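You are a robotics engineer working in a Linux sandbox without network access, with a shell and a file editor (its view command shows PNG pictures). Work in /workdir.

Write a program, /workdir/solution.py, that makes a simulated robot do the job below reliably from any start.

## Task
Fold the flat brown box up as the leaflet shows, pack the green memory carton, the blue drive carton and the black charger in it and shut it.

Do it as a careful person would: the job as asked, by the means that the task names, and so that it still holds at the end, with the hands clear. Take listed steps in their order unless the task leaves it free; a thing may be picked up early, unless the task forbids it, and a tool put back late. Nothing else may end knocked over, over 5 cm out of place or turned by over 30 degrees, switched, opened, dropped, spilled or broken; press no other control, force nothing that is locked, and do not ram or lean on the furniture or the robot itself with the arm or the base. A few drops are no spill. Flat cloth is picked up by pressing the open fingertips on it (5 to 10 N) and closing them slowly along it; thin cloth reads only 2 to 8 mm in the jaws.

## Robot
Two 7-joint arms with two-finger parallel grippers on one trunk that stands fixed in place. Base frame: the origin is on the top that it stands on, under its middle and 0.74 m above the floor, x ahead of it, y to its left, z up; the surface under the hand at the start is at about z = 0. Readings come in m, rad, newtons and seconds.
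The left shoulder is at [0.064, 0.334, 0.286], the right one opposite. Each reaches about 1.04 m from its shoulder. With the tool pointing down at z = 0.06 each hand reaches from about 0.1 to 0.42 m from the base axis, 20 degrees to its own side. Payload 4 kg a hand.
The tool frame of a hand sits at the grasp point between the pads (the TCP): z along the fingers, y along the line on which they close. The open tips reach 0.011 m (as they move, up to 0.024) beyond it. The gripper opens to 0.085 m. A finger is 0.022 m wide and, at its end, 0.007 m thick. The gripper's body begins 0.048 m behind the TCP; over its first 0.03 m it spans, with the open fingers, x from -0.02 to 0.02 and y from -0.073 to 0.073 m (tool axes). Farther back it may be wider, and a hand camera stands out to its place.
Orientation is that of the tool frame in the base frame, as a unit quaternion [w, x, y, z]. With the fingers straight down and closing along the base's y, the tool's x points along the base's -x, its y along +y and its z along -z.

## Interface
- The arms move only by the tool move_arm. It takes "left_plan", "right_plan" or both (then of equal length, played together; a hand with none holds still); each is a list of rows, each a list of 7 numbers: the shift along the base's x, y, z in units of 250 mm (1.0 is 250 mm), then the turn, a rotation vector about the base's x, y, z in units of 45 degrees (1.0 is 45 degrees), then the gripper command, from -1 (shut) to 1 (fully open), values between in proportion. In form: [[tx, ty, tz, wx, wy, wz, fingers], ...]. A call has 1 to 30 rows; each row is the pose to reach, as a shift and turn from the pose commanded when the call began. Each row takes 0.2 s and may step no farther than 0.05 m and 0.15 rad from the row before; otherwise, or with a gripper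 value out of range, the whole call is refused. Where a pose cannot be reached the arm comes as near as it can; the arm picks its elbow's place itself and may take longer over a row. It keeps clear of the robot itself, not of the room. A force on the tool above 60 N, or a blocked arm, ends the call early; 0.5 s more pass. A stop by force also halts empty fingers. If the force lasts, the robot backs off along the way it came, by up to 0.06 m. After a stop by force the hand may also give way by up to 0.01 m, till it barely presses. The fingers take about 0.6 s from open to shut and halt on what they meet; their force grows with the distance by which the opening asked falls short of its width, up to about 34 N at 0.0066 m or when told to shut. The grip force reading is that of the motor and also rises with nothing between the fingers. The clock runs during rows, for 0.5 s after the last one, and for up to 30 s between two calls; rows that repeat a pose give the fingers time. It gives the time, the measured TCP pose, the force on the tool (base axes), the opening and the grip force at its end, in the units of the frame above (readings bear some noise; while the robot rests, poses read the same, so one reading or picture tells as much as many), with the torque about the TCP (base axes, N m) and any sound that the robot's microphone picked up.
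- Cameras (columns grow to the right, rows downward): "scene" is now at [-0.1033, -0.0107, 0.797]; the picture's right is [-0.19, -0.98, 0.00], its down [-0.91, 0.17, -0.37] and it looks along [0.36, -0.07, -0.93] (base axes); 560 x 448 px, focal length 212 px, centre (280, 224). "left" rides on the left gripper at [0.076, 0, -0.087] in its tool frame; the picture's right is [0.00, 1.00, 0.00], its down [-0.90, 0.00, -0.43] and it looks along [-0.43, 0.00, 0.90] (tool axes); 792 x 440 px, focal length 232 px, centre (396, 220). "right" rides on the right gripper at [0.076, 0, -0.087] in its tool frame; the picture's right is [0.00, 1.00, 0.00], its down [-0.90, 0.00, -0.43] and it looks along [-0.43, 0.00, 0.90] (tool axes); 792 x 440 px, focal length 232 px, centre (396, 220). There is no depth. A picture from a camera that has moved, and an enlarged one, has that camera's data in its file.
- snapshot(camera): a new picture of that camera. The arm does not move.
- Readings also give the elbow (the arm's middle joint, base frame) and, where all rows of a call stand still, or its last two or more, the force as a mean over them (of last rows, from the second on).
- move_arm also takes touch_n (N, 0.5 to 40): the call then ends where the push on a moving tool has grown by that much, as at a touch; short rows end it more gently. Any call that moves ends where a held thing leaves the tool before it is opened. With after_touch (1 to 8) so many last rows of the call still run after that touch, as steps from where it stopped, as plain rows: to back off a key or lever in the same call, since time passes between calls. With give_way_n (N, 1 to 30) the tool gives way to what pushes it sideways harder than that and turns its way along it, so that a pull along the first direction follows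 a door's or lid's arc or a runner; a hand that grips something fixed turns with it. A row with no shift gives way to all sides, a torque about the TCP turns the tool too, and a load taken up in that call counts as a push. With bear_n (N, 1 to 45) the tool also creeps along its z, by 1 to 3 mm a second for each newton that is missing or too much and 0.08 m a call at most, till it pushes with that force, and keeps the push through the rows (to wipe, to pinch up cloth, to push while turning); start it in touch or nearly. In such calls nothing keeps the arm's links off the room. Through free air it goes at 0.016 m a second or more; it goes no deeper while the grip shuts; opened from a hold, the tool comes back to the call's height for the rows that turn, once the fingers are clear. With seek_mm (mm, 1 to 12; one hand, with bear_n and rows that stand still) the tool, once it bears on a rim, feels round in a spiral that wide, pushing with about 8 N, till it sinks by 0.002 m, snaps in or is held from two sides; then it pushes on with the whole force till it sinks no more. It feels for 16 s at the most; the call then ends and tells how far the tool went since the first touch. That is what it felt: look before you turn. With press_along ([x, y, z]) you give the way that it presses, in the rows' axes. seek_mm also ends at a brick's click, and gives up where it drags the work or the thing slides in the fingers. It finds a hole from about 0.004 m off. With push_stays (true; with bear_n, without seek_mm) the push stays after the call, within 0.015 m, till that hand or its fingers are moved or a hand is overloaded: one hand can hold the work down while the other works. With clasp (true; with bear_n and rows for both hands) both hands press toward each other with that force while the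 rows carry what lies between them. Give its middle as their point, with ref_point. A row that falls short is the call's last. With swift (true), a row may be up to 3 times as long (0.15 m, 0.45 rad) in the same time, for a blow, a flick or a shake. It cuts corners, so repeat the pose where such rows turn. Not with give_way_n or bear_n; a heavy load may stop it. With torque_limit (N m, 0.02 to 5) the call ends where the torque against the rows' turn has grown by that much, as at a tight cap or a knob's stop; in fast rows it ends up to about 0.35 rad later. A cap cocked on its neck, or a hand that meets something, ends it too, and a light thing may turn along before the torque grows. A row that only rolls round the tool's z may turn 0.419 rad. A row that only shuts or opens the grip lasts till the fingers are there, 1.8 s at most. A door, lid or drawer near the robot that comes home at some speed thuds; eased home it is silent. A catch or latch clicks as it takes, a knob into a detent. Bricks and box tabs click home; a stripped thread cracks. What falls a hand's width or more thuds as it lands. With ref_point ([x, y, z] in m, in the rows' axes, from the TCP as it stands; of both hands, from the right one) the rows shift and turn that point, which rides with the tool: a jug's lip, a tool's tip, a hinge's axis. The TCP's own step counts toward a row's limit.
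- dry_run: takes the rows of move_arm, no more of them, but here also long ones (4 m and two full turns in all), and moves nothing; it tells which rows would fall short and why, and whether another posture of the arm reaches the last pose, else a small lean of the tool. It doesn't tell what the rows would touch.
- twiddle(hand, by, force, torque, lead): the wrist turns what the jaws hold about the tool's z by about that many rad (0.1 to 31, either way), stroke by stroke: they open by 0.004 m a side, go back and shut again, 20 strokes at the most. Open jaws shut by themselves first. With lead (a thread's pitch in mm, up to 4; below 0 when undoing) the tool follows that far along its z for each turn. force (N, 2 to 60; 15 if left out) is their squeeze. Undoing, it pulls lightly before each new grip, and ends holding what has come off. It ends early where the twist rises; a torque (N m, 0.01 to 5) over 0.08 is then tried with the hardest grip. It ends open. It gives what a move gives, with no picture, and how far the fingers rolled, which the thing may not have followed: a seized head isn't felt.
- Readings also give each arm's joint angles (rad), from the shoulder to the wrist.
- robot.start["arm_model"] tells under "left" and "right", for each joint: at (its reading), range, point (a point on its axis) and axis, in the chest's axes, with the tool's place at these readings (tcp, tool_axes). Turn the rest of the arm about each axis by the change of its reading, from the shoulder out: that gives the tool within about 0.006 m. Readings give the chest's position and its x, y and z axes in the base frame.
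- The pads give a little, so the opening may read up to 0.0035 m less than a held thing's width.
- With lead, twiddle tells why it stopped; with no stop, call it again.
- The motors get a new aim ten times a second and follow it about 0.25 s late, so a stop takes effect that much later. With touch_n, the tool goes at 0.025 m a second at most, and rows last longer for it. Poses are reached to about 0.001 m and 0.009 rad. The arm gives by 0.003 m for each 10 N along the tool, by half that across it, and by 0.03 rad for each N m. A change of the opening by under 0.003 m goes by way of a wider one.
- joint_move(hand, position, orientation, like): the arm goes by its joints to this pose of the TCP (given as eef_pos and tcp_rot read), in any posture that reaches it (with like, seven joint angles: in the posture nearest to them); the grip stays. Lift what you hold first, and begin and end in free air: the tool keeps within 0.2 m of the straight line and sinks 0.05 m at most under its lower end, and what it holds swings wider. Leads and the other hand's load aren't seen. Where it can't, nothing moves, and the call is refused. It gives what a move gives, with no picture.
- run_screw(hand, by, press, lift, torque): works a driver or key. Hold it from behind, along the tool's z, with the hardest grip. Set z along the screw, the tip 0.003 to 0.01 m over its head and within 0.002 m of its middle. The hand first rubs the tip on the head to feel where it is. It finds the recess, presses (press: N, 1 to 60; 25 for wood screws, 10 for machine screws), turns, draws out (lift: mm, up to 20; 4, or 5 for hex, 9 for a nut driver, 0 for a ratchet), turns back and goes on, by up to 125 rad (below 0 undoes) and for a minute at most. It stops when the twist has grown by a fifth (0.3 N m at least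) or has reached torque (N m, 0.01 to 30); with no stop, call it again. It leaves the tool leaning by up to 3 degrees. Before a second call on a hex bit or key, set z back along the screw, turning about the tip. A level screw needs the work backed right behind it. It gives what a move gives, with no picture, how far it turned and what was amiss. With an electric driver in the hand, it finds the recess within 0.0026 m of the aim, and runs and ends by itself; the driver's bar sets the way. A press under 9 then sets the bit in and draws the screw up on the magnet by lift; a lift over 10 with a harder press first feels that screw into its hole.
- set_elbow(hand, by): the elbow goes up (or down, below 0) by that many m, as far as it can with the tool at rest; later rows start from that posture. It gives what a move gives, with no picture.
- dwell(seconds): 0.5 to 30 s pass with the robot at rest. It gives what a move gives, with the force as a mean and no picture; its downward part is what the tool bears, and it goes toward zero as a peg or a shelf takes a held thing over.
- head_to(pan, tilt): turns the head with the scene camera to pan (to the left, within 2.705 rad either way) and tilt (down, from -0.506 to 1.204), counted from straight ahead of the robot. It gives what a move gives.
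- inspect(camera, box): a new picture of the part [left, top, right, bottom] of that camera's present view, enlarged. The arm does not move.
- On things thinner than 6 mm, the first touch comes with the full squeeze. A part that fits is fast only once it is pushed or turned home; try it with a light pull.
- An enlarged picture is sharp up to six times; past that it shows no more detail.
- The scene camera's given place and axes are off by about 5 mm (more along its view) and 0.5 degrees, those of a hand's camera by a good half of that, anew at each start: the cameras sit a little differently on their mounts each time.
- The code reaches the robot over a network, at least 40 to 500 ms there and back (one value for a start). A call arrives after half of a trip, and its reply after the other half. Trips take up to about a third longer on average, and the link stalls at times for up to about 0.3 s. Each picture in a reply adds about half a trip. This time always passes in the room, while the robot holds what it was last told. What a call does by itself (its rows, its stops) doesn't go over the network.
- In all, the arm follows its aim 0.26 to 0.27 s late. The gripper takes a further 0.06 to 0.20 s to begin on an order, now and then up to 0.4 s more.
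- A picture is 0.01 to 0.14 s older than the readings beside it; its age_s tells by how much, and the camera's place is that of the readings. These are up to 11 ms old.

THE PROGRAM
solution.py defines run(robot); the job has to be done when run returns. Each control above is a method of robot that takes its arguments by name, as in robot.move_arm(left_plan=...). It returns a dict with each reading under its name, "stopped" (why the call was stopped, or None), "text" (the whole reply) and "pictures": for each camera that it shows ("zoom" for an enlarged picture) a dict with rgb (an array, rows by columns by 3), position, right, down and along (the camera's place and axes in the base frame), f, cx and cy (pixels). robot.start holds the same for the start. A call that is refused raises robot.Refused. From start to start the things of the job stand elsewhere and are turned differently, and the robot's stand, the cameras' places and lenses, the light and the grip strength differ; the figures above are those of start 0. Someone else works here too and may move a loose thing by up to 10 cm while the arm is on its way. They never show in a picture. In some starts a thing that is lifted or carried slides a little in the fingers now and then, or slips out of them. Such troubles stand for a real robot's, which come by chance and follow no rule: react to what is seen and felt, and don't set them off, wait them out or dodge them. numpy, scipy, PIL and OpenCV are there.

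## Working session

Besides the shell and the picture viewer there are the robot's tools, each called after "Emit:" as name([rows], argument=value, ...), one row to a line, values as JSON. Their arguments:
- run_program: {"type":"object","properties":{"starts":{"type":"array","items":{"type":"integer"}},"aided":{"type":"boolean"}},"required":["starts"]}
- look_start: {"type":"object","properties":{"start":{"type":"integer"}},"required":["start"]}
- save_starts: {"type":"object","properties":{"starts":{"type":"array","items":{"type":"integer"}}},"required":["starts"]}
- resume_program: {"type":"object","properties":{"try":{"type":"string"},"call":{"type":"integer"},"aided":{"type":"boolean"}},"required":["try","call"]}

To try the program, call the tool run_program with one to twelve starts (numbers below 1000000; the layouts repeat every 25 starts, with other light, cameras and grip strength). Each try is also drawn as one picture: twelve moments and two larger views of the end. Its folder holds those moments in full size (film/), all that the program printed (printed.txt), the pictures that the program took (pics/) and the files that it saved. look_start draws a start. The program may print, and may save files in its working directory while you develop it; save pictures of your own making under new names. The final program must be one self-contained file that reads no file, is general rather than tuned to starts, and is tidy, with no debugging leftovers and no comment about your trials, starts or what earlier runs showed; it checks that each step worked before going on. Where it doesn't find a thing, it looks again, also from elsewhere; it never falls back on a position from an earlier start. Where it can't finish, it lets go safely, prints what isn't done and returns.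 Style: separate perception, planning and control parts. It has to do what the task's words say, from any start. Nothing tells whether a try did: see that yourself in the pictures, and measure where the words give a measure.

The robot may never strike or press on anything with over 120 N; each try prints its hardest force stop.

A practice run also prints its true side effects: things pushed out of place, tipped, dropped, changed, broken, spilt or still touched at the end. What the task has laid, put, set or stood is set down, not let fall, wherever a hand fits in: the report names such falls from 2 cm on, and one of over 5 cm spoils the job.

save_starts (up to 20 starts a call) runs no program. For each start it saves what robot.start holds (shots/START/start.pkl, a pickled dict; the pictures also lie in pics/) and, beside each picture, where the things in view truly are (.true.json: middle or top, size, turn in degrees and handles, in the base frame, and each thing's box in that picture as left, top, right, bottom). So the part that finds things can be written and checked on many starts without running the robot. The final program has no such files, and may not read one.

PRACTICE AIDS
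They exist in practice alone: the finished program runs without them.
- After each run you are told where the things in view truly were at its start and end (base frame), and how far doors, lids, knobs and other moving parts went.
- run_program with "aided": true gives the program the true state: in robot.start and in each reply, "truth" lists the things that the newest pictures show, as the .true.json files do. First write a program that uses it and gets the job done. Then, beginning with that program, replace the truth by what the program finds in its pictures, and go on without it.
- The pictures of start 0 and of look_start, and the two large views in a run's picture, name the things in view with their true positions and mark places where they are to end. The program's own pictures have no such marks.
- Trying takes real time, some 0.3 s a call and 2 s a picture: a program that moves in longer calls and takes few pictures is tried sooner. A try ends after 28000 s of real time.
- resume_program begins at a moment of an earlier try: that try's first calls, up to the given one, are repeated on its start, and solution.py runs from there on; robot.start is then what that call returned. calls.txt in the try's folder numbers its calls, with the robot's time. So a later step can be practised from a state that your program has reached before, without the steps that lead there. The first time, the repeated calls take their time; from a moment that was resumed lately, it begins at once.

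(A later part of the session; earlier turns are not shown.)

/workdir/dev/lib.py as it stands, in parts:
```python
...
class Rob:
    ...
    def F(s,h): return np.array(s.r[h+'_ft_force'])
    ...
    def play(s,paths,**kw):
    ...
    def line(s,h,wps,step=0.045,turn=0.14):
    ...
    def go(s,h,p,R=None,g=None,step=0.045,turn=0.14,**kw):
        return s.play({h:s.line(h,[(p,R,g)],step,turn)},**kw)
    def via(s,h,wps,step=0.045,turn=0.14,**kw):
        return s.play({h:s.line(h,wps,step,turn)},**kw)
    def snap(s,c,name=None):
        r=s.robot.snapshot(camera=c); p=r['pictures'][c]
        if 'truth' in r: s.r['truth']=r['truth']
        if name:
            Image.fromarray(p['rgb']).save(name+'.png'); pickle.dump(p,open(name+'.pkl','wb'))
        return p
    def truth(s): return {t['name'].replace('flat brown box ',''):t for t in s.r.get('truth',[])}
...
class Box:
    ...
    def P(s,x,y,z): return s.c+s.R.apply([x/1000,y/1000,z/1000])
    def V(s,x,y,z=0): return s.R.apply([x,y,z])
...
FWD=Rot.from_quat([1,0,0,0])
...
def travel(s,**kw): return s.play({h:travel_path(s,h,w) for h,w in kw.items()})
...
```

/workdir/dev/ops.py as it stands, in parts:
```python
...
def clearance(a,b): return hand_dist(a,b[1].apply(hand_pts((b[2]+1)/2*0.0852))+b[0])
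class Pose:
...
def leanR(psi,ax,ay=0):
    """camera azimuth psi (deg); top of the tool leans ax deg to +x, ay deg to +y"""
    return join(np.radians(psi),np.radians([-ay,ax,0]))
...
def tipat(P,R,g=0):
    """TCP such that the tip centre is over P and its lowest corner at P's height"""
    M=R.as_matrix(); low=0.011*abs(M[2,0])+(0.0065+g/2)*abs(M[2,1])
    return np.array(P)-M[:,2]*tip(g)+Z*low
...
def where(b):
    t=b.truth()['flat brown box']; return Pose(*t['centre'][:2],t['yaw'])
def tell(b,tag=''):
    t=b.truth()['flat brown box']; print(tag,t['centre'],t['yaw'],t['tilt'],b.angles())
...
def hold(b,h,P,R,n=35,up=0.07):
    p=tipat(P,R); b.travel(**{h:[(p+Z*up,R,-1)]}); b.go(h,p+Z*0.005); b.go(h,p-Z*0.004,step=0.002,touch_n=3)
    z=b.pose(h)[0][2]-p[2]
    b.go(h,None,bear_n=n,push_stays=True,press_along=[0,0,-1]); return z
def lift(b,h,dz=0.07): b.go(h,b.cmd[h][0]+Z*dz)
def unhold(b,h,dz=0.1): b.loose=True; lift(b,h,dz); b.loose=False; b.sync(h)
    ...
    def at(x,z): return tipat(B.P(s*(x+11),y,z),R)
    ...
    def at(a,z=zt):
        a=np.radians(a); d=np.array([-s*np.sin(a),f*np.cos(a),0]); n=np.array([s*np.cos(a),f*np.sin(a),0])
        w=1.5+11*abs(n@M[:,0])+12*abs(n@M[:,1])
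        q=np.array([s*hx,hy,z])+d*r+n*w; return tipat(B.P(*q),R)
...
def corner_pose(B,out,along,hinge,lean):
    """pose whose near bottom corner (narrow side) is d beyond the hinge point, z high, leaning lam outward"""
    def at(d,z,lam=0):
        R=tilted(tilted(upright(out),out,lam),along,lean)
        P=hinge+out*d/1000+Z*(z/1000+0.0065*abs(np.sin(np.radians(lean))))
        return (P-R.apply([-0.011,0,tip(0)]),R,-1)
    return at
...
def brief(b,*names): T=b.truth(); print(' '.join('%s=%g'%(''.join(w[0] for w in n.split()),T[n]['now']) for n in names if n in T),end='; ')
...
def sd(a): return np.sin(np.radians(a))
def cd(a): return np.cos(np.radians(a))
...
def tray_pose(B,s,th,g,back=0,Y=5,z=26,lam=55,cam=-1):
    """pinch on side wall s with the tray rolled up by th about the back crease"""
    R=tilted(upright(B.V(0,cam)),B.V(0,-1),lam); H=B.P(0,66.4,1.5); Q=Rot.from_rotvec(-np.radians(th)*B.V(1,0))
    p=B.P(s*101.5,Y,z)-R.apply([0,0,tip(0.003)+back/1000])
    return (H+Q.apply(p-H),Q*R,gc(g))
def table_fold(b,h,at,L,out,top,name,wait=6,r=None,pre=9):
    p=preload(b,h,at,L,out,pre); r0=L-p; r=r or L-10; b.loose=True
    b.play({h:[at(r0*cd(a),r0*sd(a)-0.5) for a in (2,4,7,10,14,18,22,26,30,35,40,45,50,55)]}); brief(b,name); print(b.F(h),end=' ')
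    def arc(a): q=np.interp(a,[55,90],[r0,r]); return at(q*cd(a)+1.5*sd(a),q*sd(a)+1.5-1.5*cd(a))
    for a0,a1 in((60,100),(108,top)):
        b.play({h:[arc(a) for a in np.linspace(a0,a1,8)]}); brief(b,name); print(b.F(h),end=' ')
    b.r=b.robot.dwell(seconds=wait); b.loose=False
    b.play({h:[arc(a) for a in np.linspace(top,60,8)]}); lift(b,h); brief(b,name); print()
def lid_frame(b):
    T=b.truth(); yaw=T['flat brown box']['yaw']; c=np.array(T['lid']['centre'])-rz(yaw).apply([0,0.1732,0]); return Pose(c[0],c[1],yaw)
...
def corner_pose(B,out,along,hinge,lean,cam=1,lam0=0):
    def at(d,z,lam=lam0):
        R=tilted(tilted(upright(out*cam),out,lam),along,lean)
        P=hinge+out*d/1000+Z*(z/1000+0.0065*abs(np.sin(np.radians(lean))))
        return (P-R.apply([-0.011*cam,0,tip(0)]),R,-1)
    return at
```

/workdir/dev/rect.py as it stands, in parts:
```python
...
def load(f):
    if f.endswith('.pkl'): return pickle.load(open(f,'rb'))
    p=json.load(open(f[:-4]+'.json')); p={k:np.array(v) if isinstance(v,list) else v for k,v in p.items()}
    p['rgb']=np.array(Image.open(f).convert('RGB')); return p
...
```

```bash
cd /workdir && tail -5 runs/044_start7/calls.txt
cat > solution.py <<'E'
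import sys; sys.path.insert(0,'/workdir/dev')
from ops import *
N=('back wall','lid','lid flap','right lid wing','left lid wing')
def run(robot):
    b=Rob(robot); b.g['left']=b.g['right']=-1; b.snap('scene'); B=where(b); b.loose=True
    h='left'; at=corner_pose(B,B.V(0,1),B.V(1,0),B.P(-15,66.4,0),8,1,0)
    def p2(a,r=105): return at(r*cd(a)+1.5*sd(a)-1,r*sd(a)+46.8-1.5*cd(a),np.interp(a,[90,170],[0,15]))
    R=b.cmd['right'][1]
    b.via('right',[(tipat(B.P(40,-68,50),R),)]); b.via('right',[(tipat(B.P(40,-56,50),R),)],step=0.003); brief(b,*N); tell(b)
    b.play({h:[p2(a) for a in np.linspace(163,169,6)]}); brief(b,*N); print(b.F(h))
    b.via('right',[(tipat(B.P(40,-72,60),R),),(tipat(B.P(40,-100,120),R),)],step=0.01)
    for f,a0,a1 in((p2,169,172),(p2,172,175),(p2,175,178),(p2,178,181),(p2,181,184)):
        b.play({h:[f(a) for a in np.linspace(a0,a1,4)]}); print(a1,end=' '); brief(b,*N); print(b.F(h),b.r.get('heard',''))
    b.r=robot.dwell(seconds=8); print(b.F(h)); lift(b,h); tell(b); b.r=robot.dwell(seconds=20); tell(b)
E
```

```text
289 573.7 s move_arm
290 573.7 s snapshot
291 575.6 s move_arm
292 577.4 s move_arm
293 579.2 s move_arm
```

Emit:
resume_program(try="runs/044_start7", call=290, aided=true)

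```text
start 7: the program ran to its end; ended at 618 s after 13 calls; force stops 0; side effects: spares box lid is still touched; picture: runs/045_start7/film.png
truly, at the start (base frame, m): flat brown box middle [0.209, 0.06, 0.002], turned 96.0 degrees; green memory carton middle [0.183, -0.207, 0.009], turned -156.0 degrees; flat brown box inside top [0.207, 0.06, 0.003], turned 96.0 degrees; blue drive carton middle [0.061, -0.209, 0.009], turned -80.0 degrees; black charger middle [0.19, 0.451, 0.012], turned -146.0 degrees; flat brown box left front ear middle [0.313, -0.053, 0.002], turned to -0.0 degrees (shut 90.0, open 0.0); flat brown box inner wall middle [0.349, 0.075, 0.002], turned to -0.0 degrees (shut 90.0, open 0.0); flat brown box wall top middle [0.324, 0.072, 0.002], turned to -0.0 degrees (shut 90.0, open 0.0); flat brown box left side middle [0.222, -0.063, 0.002], turned to 0.0 degrees (shut 90.0, open 0.0); flat brown box front wall middle [0.298, 0.07, 0.002], turned to -0.0 degrees (shut 90.0, open 0.0); flat brown box right front ear middle [0.287, 0.193, 0.002], turned to -0.0 degrees (shut 90.0, open 0.0)
truly, at the end (base frame, m): flat brown box middle [0.255, -0.12, 0.002], turned 6.0 degrees; green memory carton middle [0.125, -0.207, 0.009], turned -168.0 degrees; flat brown box inside top [0.255, -0.118, 0.003], turned 6.0 degrees; blue drive carton middle [0.058, -0.209, 0.009], turned -78.0 degrees; black charger middle [0.19, 0.451, 0.012], turned -146.0 degrees; flat brown box lid flap middle [0.26, -0.161, 0.091], turned to 96.5 degrees (shut 90.0, open 0.0); flat brown box lid middle [0.253, -0.101, 0.077], turned to 66.8 degrees (shut 90.0, open 0.0); flat brown box wall top middle [0.262, -0.183, 0.047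], turned to 90.2 degrees (shut 90.0, open 0.0); flat brown box inner wall middle [0.262, -0.179, 0.024], turned to 88.9 degrees (shut 90.0, open 0.0); flat brown box left lid wing middle [0.157, -0.123, 0.064], turned to 88.2 degrees (shut 90.0, open 0.0); flat brown box front wall middle [0.262, -0.186, 0.024], turned to 89.4 degrees (shut 90.0, open 0.0); flat brown box right lid wing middle [0.35, -0.101, 0.064], turned to 92.1 degrees (shut 90.0, open 0.0); flat brown box left side middle [0.154, -0.131, 0.024], turned to 89.5 degrees (shut 90.0, open 0.0); flat brown box back wall middle [0.247, -0.051, 0.024], turned to 83.0 degrees (shut 90.0, open 0.0); flat brown box right side middle [0.356, -0.108, 0.024], turned to 89.9 degrees (shut 90.0, open 0.0); flat brown box right back ear middle [0.323, -0.048, 0.024], turned to 89.1 degrees (shut 90.0, open 0.0)
truly, parts that move: flat brown box left front ear turns from 90 (shut) to 0 (open) degrees: -0 at the start, -0 to -0 on the way, -0 at the end; flat brown box inner wall turns from 90 (shut) to 0 (open) degrees: -0 at the start, -0 to 88.9 on the way, 88.9 at the end; flat brown box wall top turns from 90 (shut) to 0 (open) degrees: -0 at the start, -0 to 90.4 on the way, 90.2 at the end; flat brown box left side turns from 90 (shut) to 0 (open) degrees: 0 at the start, 0 to 89.5 on the way, 89.5 at the end; flat brown box front wall turns from 90 (shut) to 0 (open) degrees: -0 at the start, -0 to 90.6 on the way, 89.4 at the end; flat brown box right front ear turns from 90 (shut) to 0 (open) degrees: -0 at the start, -0 to -0 on the way, -0 at the end; flat brown box lid flap turns from 90 (shut) to 0 (open) degrees: 96.6 at the start, 96.5 to 113.5 on the way, 96.5 at the end; flat brown box lid turns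 from 90 (shut) to 0 (open) degrees: 0 at the start, -0.1 to 92.7 on the way, 66.8 at the end
bw=90.5 l=68.3 lf=104.8 rlw=92.2 llw=88.3;  [0.255, -0.119, 0.002] 6.0 0 bw=90.5 fw=89.4 iw=88.9 lbe=90 llw=88.3 ls=89.3 lid=68.3 lf=104.8 rlw=92.2 rs=90 wt=90.2
bw=89.6 l=77.7 lf=113.5 rlw=92.2 llw=88.3; [-1.5  5.2  8.4]
172 bw=90.5 l=82.5 lf=96.5 rlw=92.2 llw=88.3; [0.  0.7 0.6] 
175 bw=90.5 l=86.5 lf=96.5 rlw=92.2 llw=88.3; [-0.1  0.6  1.9] 
178 bw=90.5 l=89.8 lf=96.5 rlw=92.2 llw=88.3; [-0.5 -0.4  1.1] 
181 bw=90.5 l=92.7 lf=96.5 rlw=92.2 llw=88.3; [-0.1  0.2  2.6] 
184 bw=90.6 l=92.7 lf=96.6 rlw=92.2 llw=88.3; [-1.5  2.9 12.7] 
[-1.7  2.9 12.7]
 [0.255, -0.12, 0.002] 6.0 0 bw=83 fw=89.4 iw=88.9 lbe=89 llw=88.2 ls=89.5 lid=67.1 lf=96.6 rlw=92.1 rs=89.9 wt=90.2
 [0.255, -0.12, 0.002] 6.0 0 bw=83 fw=89.4 iw=88.9 lbe=89 llw=88.2 ls=89.5 lid=66.8 lf=96.5 rlw=92.1 rs=89.9 wt=90.2
```

View /workdir/runs/045_start7/film.png

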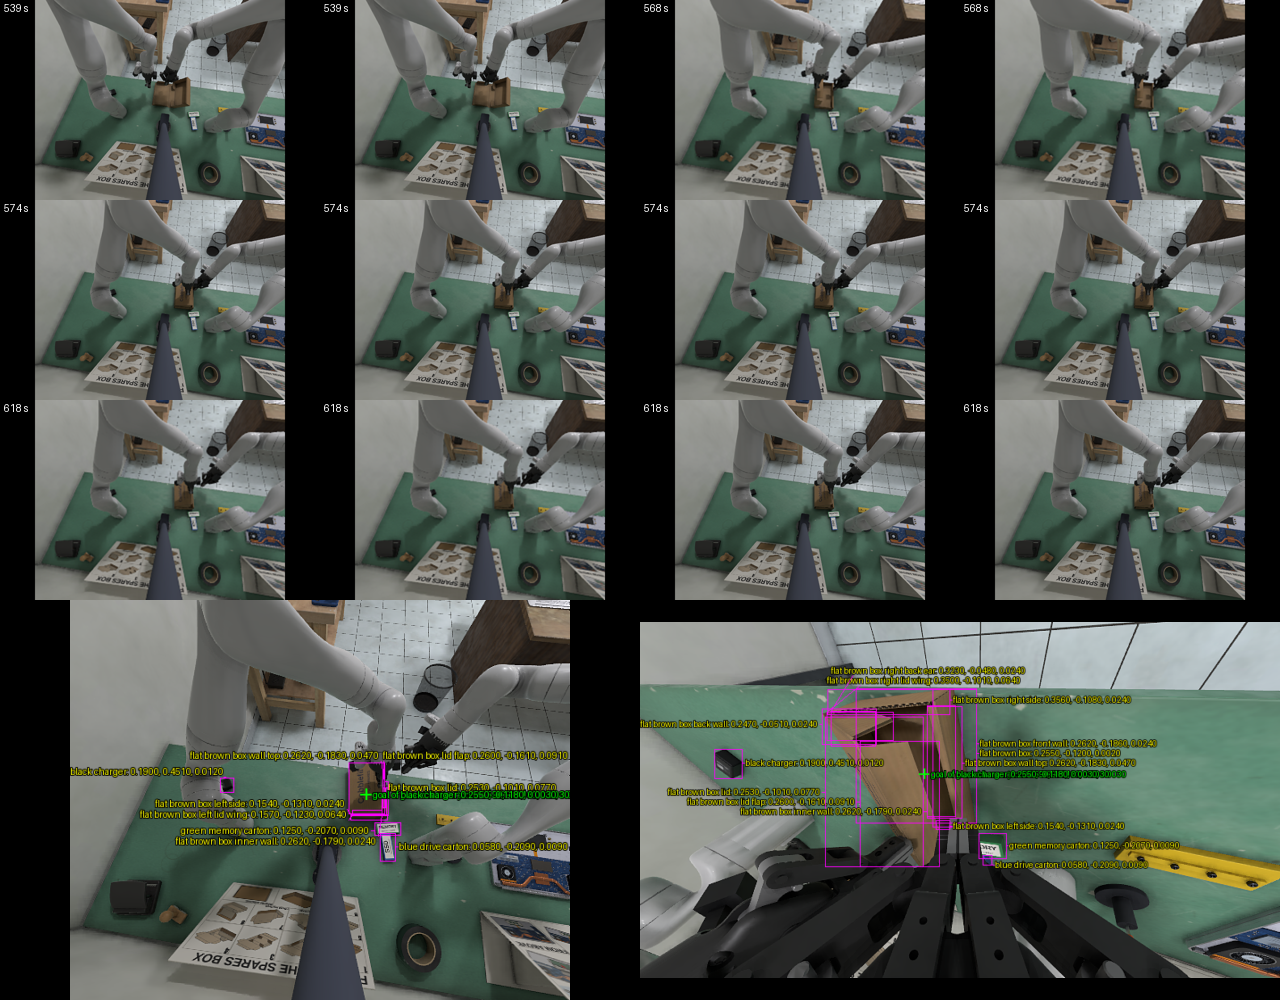

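```bash
cd /workdir
cat >> dev/ops.py <<'E'
def lid_folds(b,wing,flap,wait=6):
    B=lid_frame(b)
    b.travel(right=[([0.36,-0.15,0.2],FWD,-1)],left=[([0.3,0.22,0.2],FWD,-1)])
    hold(b,'left',B.P(-40,200,3),leanR(-90,0,10),up=0.14)
    out=B.V(1,0); at=corner_pose(B,out,B.V(0,1),B.P(97,186,0),0); b.travel(right=[at(44,150)])
    table_fold(b,'right',at,36,out,wing,'right lid wing',wait,r=29,pre=10); unhold(b,'left',0.14)
    b.travel(right=[([0.36,-0.15,0.2],FWD,-1)],left=[([0.3,0.22,0.2],FWD,-1)])
    hold(b,'right',B.P(50,185,3),leanR(0,20,-12),up=0.14)
    out=B.V(-1,0); at=corner_pose(B,out,B.V(0,1),B.P(-97,195,0),0,-1); b.travel(left=[at(44,150)])
    table_fold(b,'left',at,36,out,wing,'left lid wing',wait,r=29,pre=10); unhold(b,'right',0.14)
    hold(b,'right',B.P(20,150,3),leanR(0,12,-10),up=0.14)
    out=B.V(0,1); at=corner_pose(B,out,B.V(1,0),B.P(0,234.7,0),12,1,0); b.travel(left=[at(44,150)])
    table_fold(b,'left',at,36.3,out,flap,'lid flap',wait,r=28,pre=16); unhold(b,'right',0.14)
    h='right'
    b.travel(left=[([0.33,0.25,0.25],FWD,-1)])
    b.travel(right=[tray_pose(B,1,43,0.04,90)]); b.via(h,[tray_pose(B,1,43,0.04)]); b.via(h,[tray_pose(B,1,43,0)])
    b.play({h:[tray_pose(B,1,t,0) for t in np.linspace(40,0,8)]})
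    b.via(h,[tray_pose(B,1,0,0.04)]); p=tray_pose(B,1,0,0.04,30); b.via(h,[p,(p[0]+Z*0.07,)]); b.snap('scene'); tell(b)
def mean(b,h): b.r=b.robot.dwell(seconds=1); return b.F(h)
E
cat > solution.py <<'E'
import sys; sys.path.insert(0,'/workdir/dev')
from ops import *
N=('back wall','lid','lid flap','right lid wing','left lid wing')
def run(robot):
    b=Rob(robot); b.g['left']=-1; b.snap('scene')
    lid_folds(b,122,135); h='right'
    B=where(b)
    hold(b,h,B.P(40,-68,48.3),leanR(0,17,-25),15,up=0.06)
    h='left'; at=corner_pose(B,B.V(0,1),B.V(1,0),B.P(-15,66.4,0),8,1,0)
    def p1(a,r=155): return at(r*cd(a)+1.5*sd(a),r*sd(a)+1.5)
    def p2(a,r=105): return at(r*cd(a)+1.5*sd(a)-1,r*sd(a)+46.8-1.5*cd(a),np.interp(a,[90,170],[0,15]))
    p=at(150,105,0); b.travel(left=[(p[0]+Z*0.08,p[1],-1),p])
    for f,a0,a1 in((p1,45,90),(p2,95,115),(p2,115,130),(p2,130,140),(p2,140,148),(p2,148,154)):
        b.play({h:[f(a) for a in np.linspace(a0,a1,6)]}); print(a1,end=' '); brief(b,*N); print(mean(b,h),b.r.get('heard',''))
    b.snap('scene')
E
```

```text
(no output)
```

Emit:
resume_program(try="runs/038_start7", call=211, aided=true)

```text
start 7: the program ran to its end; ended at 575 s after 78 calls; force stops 0; side effects: spares box lid is still touched; spares box front is still touched; spares box flap is still touched; picture: runs/046_start7/film.png
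truly, at the start (base frame, m): flat brown box middle [0.209, 0.06, 0.002], turned 96.0 degrees; green memory carton middle [0.183, -0.207, 0.009], turned -156.0 degrees; flat brown box inside top [0.207, 0.06, 0.003], turned 96.0 degrees; blue drive carton middle [0.061, -0.209, 0.009], turned -80.0 degrees; black charger middle [0.19, 0.451, 0.012], turned -146.0 degrees; flat brown box left front ear middle [0.313, -0.053, 0.002], turned to -0.0 degrees (shut 90.0, open 0.0); flat brown box inner wall middle [0.349, 0.075, 0.002], turned to -0.0 degrees (shut 90.0, open 0.0); flat brown box wall top middle [0.324, 0.072, 0.002], turned to -0.0 degrees (shut 90.0, open 0.0); flat brown box left side middle [0.222, -0.063, 0.002], turned to 0.0 degrees (shut 90.0, open 0.0); flat brown box front wall middle [0.298, 0.07, 0.002], turned to -0.0 degrees (shut 90.0, open 0.0); flat brown box right front ear middle [0.287, 0.193, 0.002], turned to -0.0 degrees (shut 90.0, open 0.0)
truly, at the end (base frame, m): flat brown box middle [0.254, -0.127, 0.001], turned 7.0 degrees; green memory carton middle [0.125, -0.207, 0.009], turned -168.0 degrees; flat brown box inside top [0.253, -0.125, 0.003], turned 7.0 degrees; blue drive carton middle [0.058, -0.209, 0.009], turned -78.0 degrees; black charger middle [0.19, 0.451, 0.012], turned -146.0 degrees; flat brown box lid flap middle [0.259, -0.168, 0.125], turned to 61.4 degrees (shut 90.0, open 0.0); flat brown box wall top middle [0.261, -0.189, 0.047], turned to 83.0 degrees (shut 90.0, open 0.0); flat brown box lid middle [0.251, -0.106, 0.089], turned to 45.9 degrees (shut 90.0, open 0.0); flat brown box front wall middle [0.262, -0.193, 0.024], turned to 90.6 degrees (shut 90.0, open 0.0); flat brown box inner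 wall middle [0.261, -0.186, 0.025], turned to 96.0 degrees (shut 90.0, open 0.0); flat brown box right side middle [0.355, -0.114, 0.024], turned to 88.6 degrees (shut 90.0, open 0.0); flat brown box right lid wing middle [0.358, -0.104, 0.08], turned to 55.7 degrees (shut 90.0, open 0.0); flat brown box left lid wing middle [0.146, -0.13, 0.081], turned to 54.4 degrees (shut 90.0, open 0.0); flat brown box back wall middle [0.245, -0.061, 0.024], turned to 91.0 degrees (shut 90.0, open 0.0); flat brown box left back ear middle [0.17, -0.077, 0.024], turned to 98.9 degrees (shut 90.0, open 0.0); flat brown box left side middle [0.152, -0.139, 0.024], turned to 88.8 degrees (shut 90.0, open 0.0)
truly, parts that move: flat brown box left front ear turns from 90 (shut) to 0 (open) degrees: -0 at the start, -0 to -0 on the way, -0 at the end; flat brown box inner wall turns from 90 (shut) to 0 (open) degrees: -0 at the start, -0 to 96 on the way, 96 at the end; flat brown box wall top turns from 90 (shut) to 0 (open) degrees: -0 at the start, -0 to 90.5 on the way, 83 at the end; flat brown box left side turns from 90 (shut) to 0 (open) degrees: 0 at the start, 0 to 89.3 on the way, 88.8 at the end; flat brown box front wall turns from 90 (shut) to 0 (open) degrees: -0 at the start, -0 to 90.6 on the way, 90.6 at the end; flat brown box right front ear turns from 90 (shut) to 0 (open) degrees: -0 at the start, -0 to -0 on the way, -0 at the end; flat brown box right side turns from 90 (shut) to 0 (open) degrees: 90.3 at the start, 88.6 to 90.3 on the way, 88.6 at the end; flat brown box lid turns from 90 (shut) to 0 (open) degrees: -0 at the start, -0.1 to 45.9 on the way, 45.9 at the end
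d 33.0 f 6.1; d 31.4 f 6.8; d 30.1 f 8.4; rlw=48.8; [9.8 1.4 5.3] rlw=95.5; [ 4.2 -1.9  1.7] rlw=118.8; [ 2.9 -0.6  1.2] rlw=69.5; 
d 33.0 f 6.8; d 31.7 f 11.1; llw=48.3; [-9.  -0.4  4.9] llw=91.5; [-2.6  2.6 16.5] llw=112.8; [ 3.8  5.2 18.4] llw=60; 
d 33.3 f 4.7; d 29.3 f 13.5; d 28.3 f 15.6; lf=47.1; [ 1.4 15.6 10.6] lf=89.5; [-1.2  3.6 15. ] lf=122.4; [-2.8 -4.9 16.1] lf=59.6; 
 [0.256, -0.121, 0.002] 2.0 0 bw=41 fw=89.4 iw=88.7 lbe=87.2 ls=89.2 lid=-0 lf=59.6 rbe=87.7 rlw=69.5 rs=90.1 wt=90.4
90 bw=84.6 l=5.7 lf=59.8 rlw=69.5 llw=60; [-0.1  0.1  0. ] 
115 bw=90.6 l=22.9 lf=59.8 rlw=69.4 llw=60; [0.1 0.4 1.2] 
130 bw=90.6 l=37.1 lf=59.8 rlw=69.4 llw=60; [-0.5  1.  -0.4] 
140 bw=90.1 l=44 lf=52.6 rlw=66 llw=60; [-3.9  7.4  9.8] 
SHORT left [ 0.2431 -0.1238  0.1408] err [-1.2  5.1 14.7] [-0.2  0.3 -0.1] F [-6.4 14.1 25.1] gap 0.0 17.7
[ 1.    0.54 -0.07  1.75 -0.26  0.76 -2.49]  , tilt: [0.154, 1.201]
```

```bash
cd /workdir
cat > solution.py <<'E'
import sys; sys.path.insert(0,'/workdir/dev')
from ops import *
N=('back wall','lid','lid flap','right lid wing','left lid wing')
def run(robot):
    b=Rob(robot); b.g['left']=b.g['right']=-1; b.snap('scene'); B=lid_frame(b)
    out=B.V(0,1); at=corner_pose(B,out,B.V(1,0),B.P(0,234.7,0),12,1,0); b.travel(left=[at(44,150)])
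    table_fold(b,'left',at,36.3,out,125,'lid flap',r=28,pre=16); unhold(b,'right',0.14)
    h='right'
    b.travel(left=[([0.33,0.25,0.25],FWD,-1)])
    b.travel(right=[tray_pose(B,1,43,0.04,90)]); b.via(h,[tray_pose(B,1,43,0.04)]); b.via(h,[tray_pose(B,1,43,0)])
    b.play({h:[tray_pose(B,1,t,0) for t in np.linspace(40,0,8)]})
    b.via(h,[tray_pose(B,1,0,0.04)]); p=tray_pose(B,1,0,0.04,30); b.via(h,[p,(p[0]+Z*0.07,)]); b.snap('scene'); tell(b)
    B=where(b)
    hold(b,h,B.P(10,-68,48.3),leanR(0,17,-25),15,up=0.06)
    h='left'; at=corner_pose(B,B.V(0,1),B.V(1,0),B.P(-5,66.4,0),8,1,0)
    def p1(a,r=155): return at(r*cd(a)+1.5*sd(a),r*sd(a)+1.5)
    def p2(a,r=105): return at(r*cd(a)+1.5*sd(a)-1,r*sd(a)+46.8-1.5*cd(a),np.interp(a,[90,150],[0,15]))
    p=at(150,105,0); b.travel(left=[(p[0]+Z*0.08,p[1],-1),p])
    for f,a0,a1 in((p1,45,90),(p2,95,140)):
        b.play({h:[f(a) for a in np.linspace(a0,a1,10)]}); print(a1,end=' '); brief(b,*N); print(mean(b,h),b.r.get('heard',''))
    b.snap('scene'); tell(b)
    unhold(b,'right',0.01); b.go('right',b.cmd['right'][0]+B.V(0,-0.05)); tell(b)
    for r in (95,80,65):
        b.via(h,[p2(140,r)],step=0.005); print(r,end=' '); brief(b,*N); print(mean(b,h))
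    b.snap('scene'); tell(b)
E
```

```text
(no output)
```

Emit:
resume_program(try="runs/041_start7", call=254, aided=true)

```text
start 7: the program ran to its end; ended at 583 s after 42 calls; force stops 0; side effects: spares box lid is still touched; picture: runs/047_start7/film.png
truly, at the start (base frame, m): flat brown box middle [0.209, 0.06, 0.002], turned 96.0 degrees; green memory carton middle [0.183, -0.207, 0.009], turned -156.0 degrees; flat brown box inside top [0.207, 0.06, 0.003], turned 96.0 degrees; blue drive carton middle [0.061, -0.209, 0.009], turned -80.0 degrees; black charger middle [0.19, 0.451, 0.012], turned -146.0 degrees; flat brown box left front ear middle [0.313, -0.053, 0.002], turned to -0.0 degrees (shut 90.0, open 0.0); flat brown box inner wall middle [0.349, 0.075, 0.002], turned to -0.0 degrees (shut 90.0, open 0.0); flat brown box wall top middle [0.324, 0.072, 0.002], turned to -0.0 degrees (shut 90.0, open 0.0); flat brown box left side middle [0.222, -0.063, 0.002], turned to 0.0 degrees (shut 90.0, open 0.0); flat brown box front wall middle [0.298, 0.07, 0.002], turned to -0.0 degrees (shut 90.0, open 0.0); flat brown box right front ear middle [0.287, 0.193, 0.002], turned to -0.0 degrees (shut 90.0, open 0.0)
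truly, at the end (base frame, m): flat brown box middle [0.255, -0.126, 0.002], turned 10.0 degrees; green memory carton middle [0.125, -0.207, 0.009], turned -168.0 degrees; flat brown box inside top [0.255, -0.124, 0.003], turned 10.0 degrees; blue drive carton middle [0.058, -0.209, 0.009], turned -78.0 degrees; black charger middle [0.19, 0.451, 0.012], turned -146.0 degrees; flat brown box lid middle [0.251, -0.103, 0.09], turned to 44.0 degrees (shut 90.0, open 0.0); flat brown box wall top middle [0.265, -0.188, 0.047], turned to 90.4 degrees (shut 90.0, open 0.0); flat brown box front wall middle [0.266, -0.192, 0.024], turned to 89.4 degrees (shut 90.0, open 0.0); flat brown box inner wall middle [0.265, -0.185, 0.024], turned to 88.7 degrees (shut 90.0, open 0.0); flat brown box lid flap middle [0.261, -0.164, 0.132], turned to 53.2 degrees (shut 90.0, open 0.0); flat brown box back wall middle [0.244, -0.06, 0.024], turned to 90.5 degrees (shut 90.0, open 0.0); flat brown box right lid wing middle [0.348, -0.101, 0.081], turned to 92.2 degrees (shut 90.0, open 0.0); flat brown box left lid wing middle [0.157, -0.133, 0.081], turned to 88.3 degrees (shut 90.0, open 0.0); flat brown box right back ear middle [0.319, -0.051, 0.024], turned to 90.0 degrees (shut 90.0, open 0.0); flat brown box left back ear middle [0.169, -0.076, 0.024], turned to 90.0 degrees (shut 90.0, open 0.0); flat brown box right side middle [0.355, -0.109, 0.024], turned to 90.1 degrees (shut 90.0, open 0.0)
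truly, parts that move: flat brown box left front ear turns from 90 (shut) to 0 (open) degrees: -0 at the start, -0 to -0 on the way, -0 at the end; flat brown box inner wall turns from 90 (shut) to 0 (open) degrees: -0 at the start, -0 to 88.7 on the way, 88.7 at the end; flat brown box wall top turns from 90 (shut) to 0 (open) degrees: -0 at the start, -0 to 90.4 on the way, 90.4 at the end; flat brown box left side turns from 90 (shut) to 0 (open) degrees: 0 at the start, 0 to 89.2 on the way, 89.2 at the end; flat brown box front wall turns from 90 (shut) to 0 (open) degrees: -0 at the start, -0 to 89.4 on the way, 89.4 at the end; flat brown box right front ear turns from 90 (shut) to 0 (open) degrees: -0 at the start, -0 to -0 on the way, -0 at the end; flat brown box lid turns from 90 (shut) to 0 (open) degrees: 0.2 at the start, -0.2 to 48.7 on the way, 44 at the end; flat brown box back wall turns from 90 (shut) to 0 (open) degrees: 43 at the start, 40 to 90.6 on the way, 90.5 at the end
d 33.3 f 5.0; d 29.3 f 13.2; d 28.2 f 17.0; lf=44.5; [ 1.5 15.5  9.7] lf=88.2; [-1.9  4.2 16.7] lf=112.7; [-1.9 -3.4 16.7] lf=57.7; 
 [0.257, -0.121, 0.002] 2.0 0 bw=40 iw=88.7 lbe=87.2 llw=88.3 ls=89.2 lid=-0.2 lf=57.7 rbe=87.7 rlw=92.2 rs=90.1 wt=90.4
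90 bw=85.2 l=5.9 lf=57.7 rlw=92.2 llw=88.3; [-0.4  1.1  1.1] 
140 bw=90.6 l=48.6 lf=50.5 rlw=92.2 llw=88.3; [-3.   6.1  3.6] 
 [0.252, -0.117, 0.002] 10.0 0 bw=90.6 iw=88.7 lbe=90 llw=88.3 ls=89.2 lid=48.7 lf=50.2 rbe=90 rlw=92.2 rs=90.1
 [0.254, -0.122, 0.002] 10.0 0 bw=90.5 iw=88.7 lbe=90 llw=88.3 ls=89.2 lid=48.2 lf=52.9 rbe=90 rlw=92.2 rs=90.1
95 bw=90.5 l=47.5 lf=53 rlw=92.2 llw=88.3; [0.1 0.  1.3]
80 bw=90.5 l=44.7 lf=53.1 rlw=92.2 llw=88.3; [-0.1  1.2  0.9]
65 bw=90.5 l=44.3 lf=53.2 rlw=92.2 llw=88.3; [1.  0.1 1.1]
 [0.255, -0.126, 0.002] 10.0 0 bw=90.5 iw=88.7 lbe=90 llw=88.3 ls=89.2 lid=44 lf=53.2 rbe=90 rlw=92.2 rs=90.1
```

```bash
cd /workdir && tail -1 runs/047_start7/calls.txt
cat > solution.py <<'E'
import sys; sys.path.insert(0,'/workdir/dev')
from ops import *
N=('back wall','lid','lid flap','right lid wing','left lid wing')
def run(robot):
    b=Rob(robot); b.g['left']=b.g['right']=-1; b.snap('scene'); B=where(b); b.loose=True
    h='left'; at=corner_pose(B,B.V(0,1),B.V(1,0),B.P(-5,66.4,0),8,1,0)
    def p2(a,r=62): return at(r*cd(a)+1.5*sd(a),r*sd(a)+46.8-1.5*cd(a),15)
    def st(t): print(t,end=' '); brief(b,*N); t=b.truth()['flat brown box']; print(mean(b,'left'),b.F('right'),t['centre'],t['yaw'],b.r.get('heard',''))
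    rt=corner_pose(B,B.V(0,-1),B.V(1,0),B.P(5,0,0),12,1,12)
    b.travel(right=[rt(115,90),rt(105,54)]); print('clear',clearance(rt(54,52),p2(168)),clearance(rt(54,52),p2(180)))
    for a0,a1 in((140,155),(155,165)):
        b.play({h:[p2(a) for a in np.linspace(a0,a1,6)]}); st(a1)
    b.snap('scene')
    for d,a in((80,165),(74,165),(68,164),(62,163),(57,163),(53,163),(53,166),(53,170),(53,174)):
        b.play({'right':b.line('right',[rt(d,54)],0.003),'left':[p2(a)]}); st((d,a))
    b.via('right',[rt(80,58),rt(120,100)],step=0.01); st('away')
    for a in (178,182,186):
        b.via(h,[p2(a)],step=0.003); st(a)
    b.r=robot.dwell(seconds=8); b.go(h,b.cmd[h][0]+Z*0.02,step=0.004); st('up'); lift(b,h,0.1); st('off');b.r=robot.dwell(seconds=20); st('later')
E
```

```text
296 583.3 s snapshot
```

Emit:
resume_program(try="runs/047_start7", call=296, aided=true)

```text
start 7: the program ran to its end; ended at 667 s after 40 calls; force stops 0; side effects: none; picture: runs/048_start7/film.png
truly, at the start (base frame, m): flat brown box middle [0.209, 0.06, 0.002], turned 96.0 degrees; green memory carton middle [0.183, -0.207, 0.009], turned -156.0 degrees; flat brown box inside top [0.207, 0.06, 0.003], turned 96.0 degrees; blue drive carton middle [0.061, -0.209, 0.009], turned -80.0 degrees; black charger middle [0.19, 0.451, 0.012], turned -146.0 degrees; flat brown box left front ear middle [0.313, -0.053, 0.002], turned to -0.0 degrees (shut 90.0, open 0.0); flat brown box inner wall middle [0.349, 0.075, 0.002], turned to -0.0 degrees (shut 90.0, open 0.0); flat brown box wall top middle [0.324, 0.072, 0.002], turned to -0.0 degrees (shut 90.0, open 0.0); flat brown box left side middle [0.222, -0.063, 0.002], turned to 0.0 degrees (shut 90.0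, open 0.0); flat brown box front wall middle [0.298, 0.07, 0.002], turned to -0.0 degrees (shut 90.0, open 0.0); flat brown box right front ear middle [0.287, 0.193, 0.002], turned to -0.0 degrees (shut 90.0, open 0.0)
truly, at the end (base frame, m): flat brown box middle [0.253, -0.121, 0.002], turned 10.0 degrees; green memory carton middle [0.125, -0.207, 0.009], turned -168.0 degrees; flat brown box inside top [0.253, -0.12, 0.003], turned 10.0 degrees; blue drive carton middle [0.058, -0.209, 0.009], turned -78.0 degrees; black charger middle [0.19, 0.451, 0.012], turned -146.0 degrees; flat brown box wall top middle [0.264, -0.184, 0.047], turned to 89.9 degrees (shut 90.0, open 0.0); flat brown box front wall middle [0.265, -0.187, 0.024], turned to 89.3 degrees (shut 90.0, open 0.0); flat brown box inner wall middle [0.263, -0.18, 0.024], turned to 89.2 degrees (shut 90.0, open 0.0); flat brown box lid flap middle [0.263, -0.176, 0.022], turned to 86.5 degrees (shut 90.0, open 0.0); flat brown box lid middle [0.252, -0.116, 0.043], turned to 93.5 degrees (shut 90.0, open 0.0); flat brown box back wall middle [0.241, -0.056, 0.024], turned to 89.6 degrees (shut 90.0, open 0.0); flat brown box left back ear middle [0.166, -0.073, 0.024], turned to 89.5 degrees (shut 90.0, open 0.0); flat brown box left lid wing middle [0.156, -0.135, 0.026], turned to 88.2 degrees (shut 90.0, open 0.0); flat brown box left side middle [0.153, -0.14, 0.024], turned to 89.5 degrees (shut 90.0, open 0.0); flat brown box right side middle [0.353, -0.103, 0.024], turned to 90.0 degrees (shut 90.0, open 0.0); screw rack middle [0.19, -0.455, 0.007], turned 90.0 degrees
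truly, parts that move: flat brown box left front ear turns from 90 (shut) to 0 (open) degrees: -0 at the start, -0 to -0 on the way, -0 at the end; flat brown box inner wall turns from 90 (shut) to 0 (open) degrees: -0 at the start, -0 to 89.2 on the way, 89.2 at the end; flat brown box wall top turns from 90 (shut) to 0 (open) degrees: -0 at the start, -0 to 90.4 on the way, 89.9 at the end; flat brown box left side turns from 90 (shut) to 0 (open) degrees: 0 at the start, 0 to 89.5 on the way, 89.5 at the end; flat brown box front wall turns from 90 (shut) to 0 (open) degrees: -0 at the start, -0 to 89.4 on the way, 89.3 at the end; flat brown box right front ear turns from 90 (shut) to 0 (open) degrees: -0 at the start, -0 to -0 on the way, -0 at the end; flat brown box lid turns from 90 (shut) to 0 (open) degrees: 0.2 at the start, -0.1 to 93.5 on the way, 93.5 at the end; flat brown box back wall turns from 90 (shut) to 0 (open) degrees: 43 at the start, 41 to 90.6 on the way, 89.6 at the end
clear 0.02036796497208169 0.01791546400342706
155 bw=90.6 l=60.9 lf=59.2 rlw=92.2 llw=88.3; [ 0.6 -0.7  2.6] [0.  0.5 0. ] [0.252, -0.122, 0.002] 10.0 
165 bw=90.5 l=72 lf=59.2 rlw=92.2 llw=88.2; [ 0.  -0.7  1.6] [-0.4  0.4  0.1] [0.252, -0.122, 0.002] 10.0 
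(80, 165) bw=90.5 l=71.9 lf=62 rlw=92.2 llw=88.2; [-0.4  0.4  1.8] [ 0.7 -0.9  0.4] [0.252, -0.122, 0.002] 10.0 
(74, 165) bw=90.4 l=70 lf=72.4 rlw=92.2 llw=88.2; [-0.7  3.7  5.7] [ 0.9 -1.9  0.9] [0.252, -0.122, 0.002] 10.0 
(68, 164) bw=90.2 l=68.7 lf=81.5 rlw=92.2 llw=88.2; [-2.5  3.   7.7] [ 1.5 -3.  -0.3] [0.252, -0.122, 0.002] 10.0 
(62, 163) bw=89.9 l=67.9 lf=92.4 rlw=92.2 llw=88.2; [-0.5  3.5  6.5] [ 0.6 -2.7  0. ] [0.252, -0.122, 0.002] 10.0 
(57, 163) bw=89.7 l=69.9 lf=101.9 rlw=92.2 llw=88.2; [-1.1  1.4  2.4] [-0.4 -1.8  0. ] [0.252, -0.122, 0.002] 10.0 
(53, 163) bw=89.3 l=70.4 lf=107.7 rlw=92.1 llw=88.2; [-0.4  1.3  4.1] [-0.6 -2.6  0.9] [0.252, -0.122, 0.002] 10.0 
(53, 166) bw=89.7 l=72.1 lf=108.8 rlw=92.1 llw=88.2; [-1.4  2.8  5.7] [-0.2 -2.6 -0.1] [0.252, -0.122, 0.002] 10.0 
(53, 170) bw=89.9 l=74.8 lf=110.2 rlw=92.1 llw=88.2; [-0.5  2.6  8.5] [ 0.5 -2.7 -0.6] [0.252, -0.122, 0.002] 10.0 
(53, 174) bw=90.5 l=75.8 lf=111.7 rlw=92.1 llw=88.2; [-2.1  4.1 14.6] [ 1.8 -4.3  1.3] [0.252, -0.122, 0.001] 10.0 
away bw=90 l=84.7 lf=94.1 rlw=92.1 llw=88.2; [-0.5  1.1  4.1] [ 0.6 -0.1  0. ] [0.252, -0.122, 0.002] 10.0 
178 bw=90 l=91.6 lf=88.6 rlw=92.1 llw=88.2; [-1.3  1.1  3.9] [-0.5  0.  -0.7] [0.252, -0.122, 0.002] 10.0 
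182 bw=90.2 l=92.9 lf=87.3 rlw=92.1 llw=88.2; [-0.9  1.8  9. ] [-0.1 -1.1 -0.1] [0.253, -0.122, 0.002] 10.0 
186 bw=90.6 l=92.5 lf=87.7 rlw=92.1 llw=88.2; [-1.4  2.1 15.8] [0.1 0.7 0.6] [0.253, -0.122, 0.001] 10.0 
up bw=89.6 l=93.5 lf=86.5 rlw=92.1 llw=88.2; [-0.6  0.1  0.3] [0.  0.1 0.1] [0.253, -0.121, 0.002] 10.0 
off bw=89.6 l=93.5 lf=86.5 rlw=92.1 llw=88.2; [-0.5  0.1  0.2] [ 0.4  0.  -0.8] [0.253, -0.121, 0.002] 10.0 
later bw=89.6 l=93.5 lf=86.5 rlw=92.1 llw=88.2; [ 0.6 -0.3  0.6] [0.2 0.2 0.6] [0.253, -0.121, 0.002] 10.0
```

```bash
cd /workdir && cp solution.py dev/exp_tuck.py
python - <<'E'
import json,glob,pickle,numpy as np
for s in range(25):
    T={}
    for f in glob.glob(f'shots/{s}/pics/*.true.json'):
        d=json.load(open(f)); d=d if isinstance(d,list) else d.get('things',d)
        for t in d: T[t['name']]=t
    st=pickle.load(open(f'shots/{s}/start.pkl','rb'))
    b=T['flat brown box']; o=f"{s:2d} box {b['centre']} {b['yaw']:.0f}"
    for n in('green memory carton','blue drive carton','black charger'):
        t=T.get(n); o+=' | '+(f"{t['centre'][0]:.2f},{t['centre'][1]:.2f},{t['yaw']:.0f}" if t else '?')
    o+=' L%s R%s'%(np.round(st['left_eef_pos'],2),np.round(st['right_eef_pos'],2))
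    print(o)
    near=[(n,t['centre'][:2],t.get('size')) for n,t in T.items() if 'box' not in n and 'carton' not in n and 'charger' not in n and 'centre' in t and -0.15<t['centre'][0]<0.5 and abs(t['centre'][1])<0.6]
    print('     ',[(n,c) for n,c,z in near])
print(T.get('screw rack'),T.get('leaflet'))
E
```

```text
 0 box [0.151, -0.158, 0.002] -84 | 0.14,0.14,39 | 0.32,0.08,-166 | 0.17,-0.35,-40 L[ 0.45 -0.08  0.34] R[ 0.45 -0.6   0.32]
      []
 1 box [0.088, 0.159, 0.002] -88 | ? | 0.22,0.39,-35 | 0.22,-0.04,-50 L[0.51 0.57 0.24] R[0.38 0.02 0.28]
      []
 2 box [0.181, 0.152, 0.002] 93 | 0.19,-0.07,22 | 0.04,-0.13,-160 | 0.22,0.36,-81 L[0.39 0.58 0.33] R[0.37 0.06 0.28]
      []
 3 box [0.271, -0.031, 0.002] 80 | 0.02,-0.20,-125 | 0.17,-0.41,-4 | 0.20,0.31,174 L[0.54 0.06 0.29] R[ 0.57 -0.42  0.24]
      []
 4 box [0.233, -0.025, 0.002] 65 | 0.16,-0.26,99 | 0.01,-0.20,-10 | 0.28,0.20,32 L[0.54 0.04 0.3 ] R[ 0.49 -0.42  0.31]
      []
 5 box [0.161, -0.072, 0.002] -106 | 0.09,0.22,-78 | 0.21,0.27,70 | 0.24,-0.31,141 L[0.43 0.16 0.32] R[ 0.41 -0.21  0.28]
      []
 6 box [0.219, -0.014, 0.002] 76 | 0.20,-0.40,138 | 0.18,-0.25,-77 | 0.23,0.18,45 L[ 0.38 -0.02  0.27] R[ 0.46 -0.56  0.24]
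      [('small screwdriver', [0.119, -0.589])]
 7 box [0.209, 0.06, 0.002] 96 | 0.18,-0.21,-156 | 0.06,-0.21,-80 | 0.19,0.45,-146 L[0.52 0.35 0.34] R[ 0.52 -0.16  0.24]
      []
 8 box [0.146, -0.141, 0.002] -87 | 0.13,0.22,-96 | 0.18,0.13,79 | 0.20,-0.41,162 L[ 0.54 -0.    0.33] R[ 0.45 -0.6   0.26]
      []
 9 box [0.218, 0.041, 0.002] 63 | 0.20,-0.20,48 | 0.08,-0.19,-17 | 0.23,0.44,-45 L[0.49 0.23 0.27] R[ 0.44 -0.13  0.28]
      []
10 box [0.187, -0.035, 0.002] 119 | 0.32,-0.25,-123 | 0.18,-0.28,126 | 0.18,0.22,-168 L[0.54 0.01 0.32] R[ 0.41 -0.36  0.3 ]
      [('small screwdriver', [0.12, -0.589])]
11 box [0.129, -0.001, 0.002] -89 | 0.20,0.26,5 | 0.32,0.24,108 | 0.23,-0.30,-104 L[0.4  0.23 0.32] R[ 0.44 -0.13  0.33]
      [('small screwdriver', [0.231, 0.539])]
12 box [0.213, 0.012, 0.002] 103 | 0.28,-0.32,-96 | -0.01,-0.22,-120 | 0.32,0.25,25 L[0.54 0.08 0.33] R[ 0.5  -0.3   0.26]
      []
13 box [0.218, 0.1, 0.002] 119 | 0.21,-0.20,-79 | 0.01,-0.20,171 | 0.21,0.35,156 L[0.51 0.41 0.3 ] R[ 0.38 -0.03  0.29]
      []
14 box [0.272, -0.079, 0.002] 107 | 0.31,-0.39,-157 | 0.19,-0.36,-112 | 0.17,0.22,-81 L[ 0.54 -0.06  0.33] R[ 0.44 -0.61  0.29]
      [('small screwdriver', [0.12, -0.589]), ('screwdriver stand', [0.12, -0.59])]
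15 box [0.277, -0.064, 0.002] 74 | 0.29,-0.27,73 | 0.19,-0.35,105 | 0.10,0.19,-105 L[ 0.38 -0.01  0.26] R[ 0.41 -0.54  0.33]
      []
16 box [0.248, -0.078, 0.002] 62 | 0.17,-0.29,-49 | 0.01,-0.19,-44 | 0.20,0.23,13 L[0.54 0.   0.29] R[ 0.5  -0.53  0.29]
      [('small screwdriver', [0.119, -0.589])]
17 box [0.207, 0.038, 0.002] 69 | 0.16,-0.30,-159 | 0.09,-0.15,-3 | 0.23,0.27,-150 L[0.42 0.2  0.33] R[ 0.49 -0.24  0.31]
      []
18 box [0.156, -0.06, 0.002] -95 | 0.16,0.22,134 | 0.17,0.36,102 | 0.17,-0.27,-64 L[0.52 0.27 0.26] R[ 0.44 -0.15  0.27]
      []
19 box [0.146, 0.041, 0.002] 89 | 0.10,-0.18,50 | 0.26,-0.29,169 | 0.19,0.26,-80 L[0.45 0.09 0.26] R[ 0.46 -0.35  0.32]
      []
20 box [0.142, 0.035, 0.002] -89 | 0.28,0.43,126 | 0.28,0.32,18 | 0.03,-0.15,-66 L[0.4  0.48 0.3 ] R[0.37 0.06 0.31]
      []
21 box [0.226, -0.075, 0.002] 86 | 0.29,-0.29,174 | 0.19,-0.31,177 | 0.24,0.18,-90 L[ 0.54 -0.05  0.32] R[ 0.44 -0.45  0.24]
      [('small screwdriver', [0.12, -0.589]), ('screwdriver stand', [0.12, -0.59])]
22 box [0.211, 0.015, 0.002] 73 | 0.27,-0.28,142 | 0.16,-0.24,-175 | 0.14,0.21,90 L[0.46 0.05 0.27] R[ 0.42 -0.35  0.28]
      [('bracket screw', [0.24, -0.589])]
23 box [0.21, -0.06, 0.002] 79 | 0.32,-0.36,100 | 0.11,-0.23,-110 | 0.15,0.23,75 L[0.54 0.02 0.33] R[ 0.4  -0.42  0.32]
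      [('small screwdriver', [0.12, -0.589]), ('screwdriver stand', [0.12, -0.59])]
24 box [0.23, -0.005, 0.002] 66 | 0.21,-0.26,-42 | 0.04,-0.16,-31 | 0.18,0.26,-73 L[0.51 0.18 0.23] R[ 0.46 -0.29  0.26]
      []
None None
```

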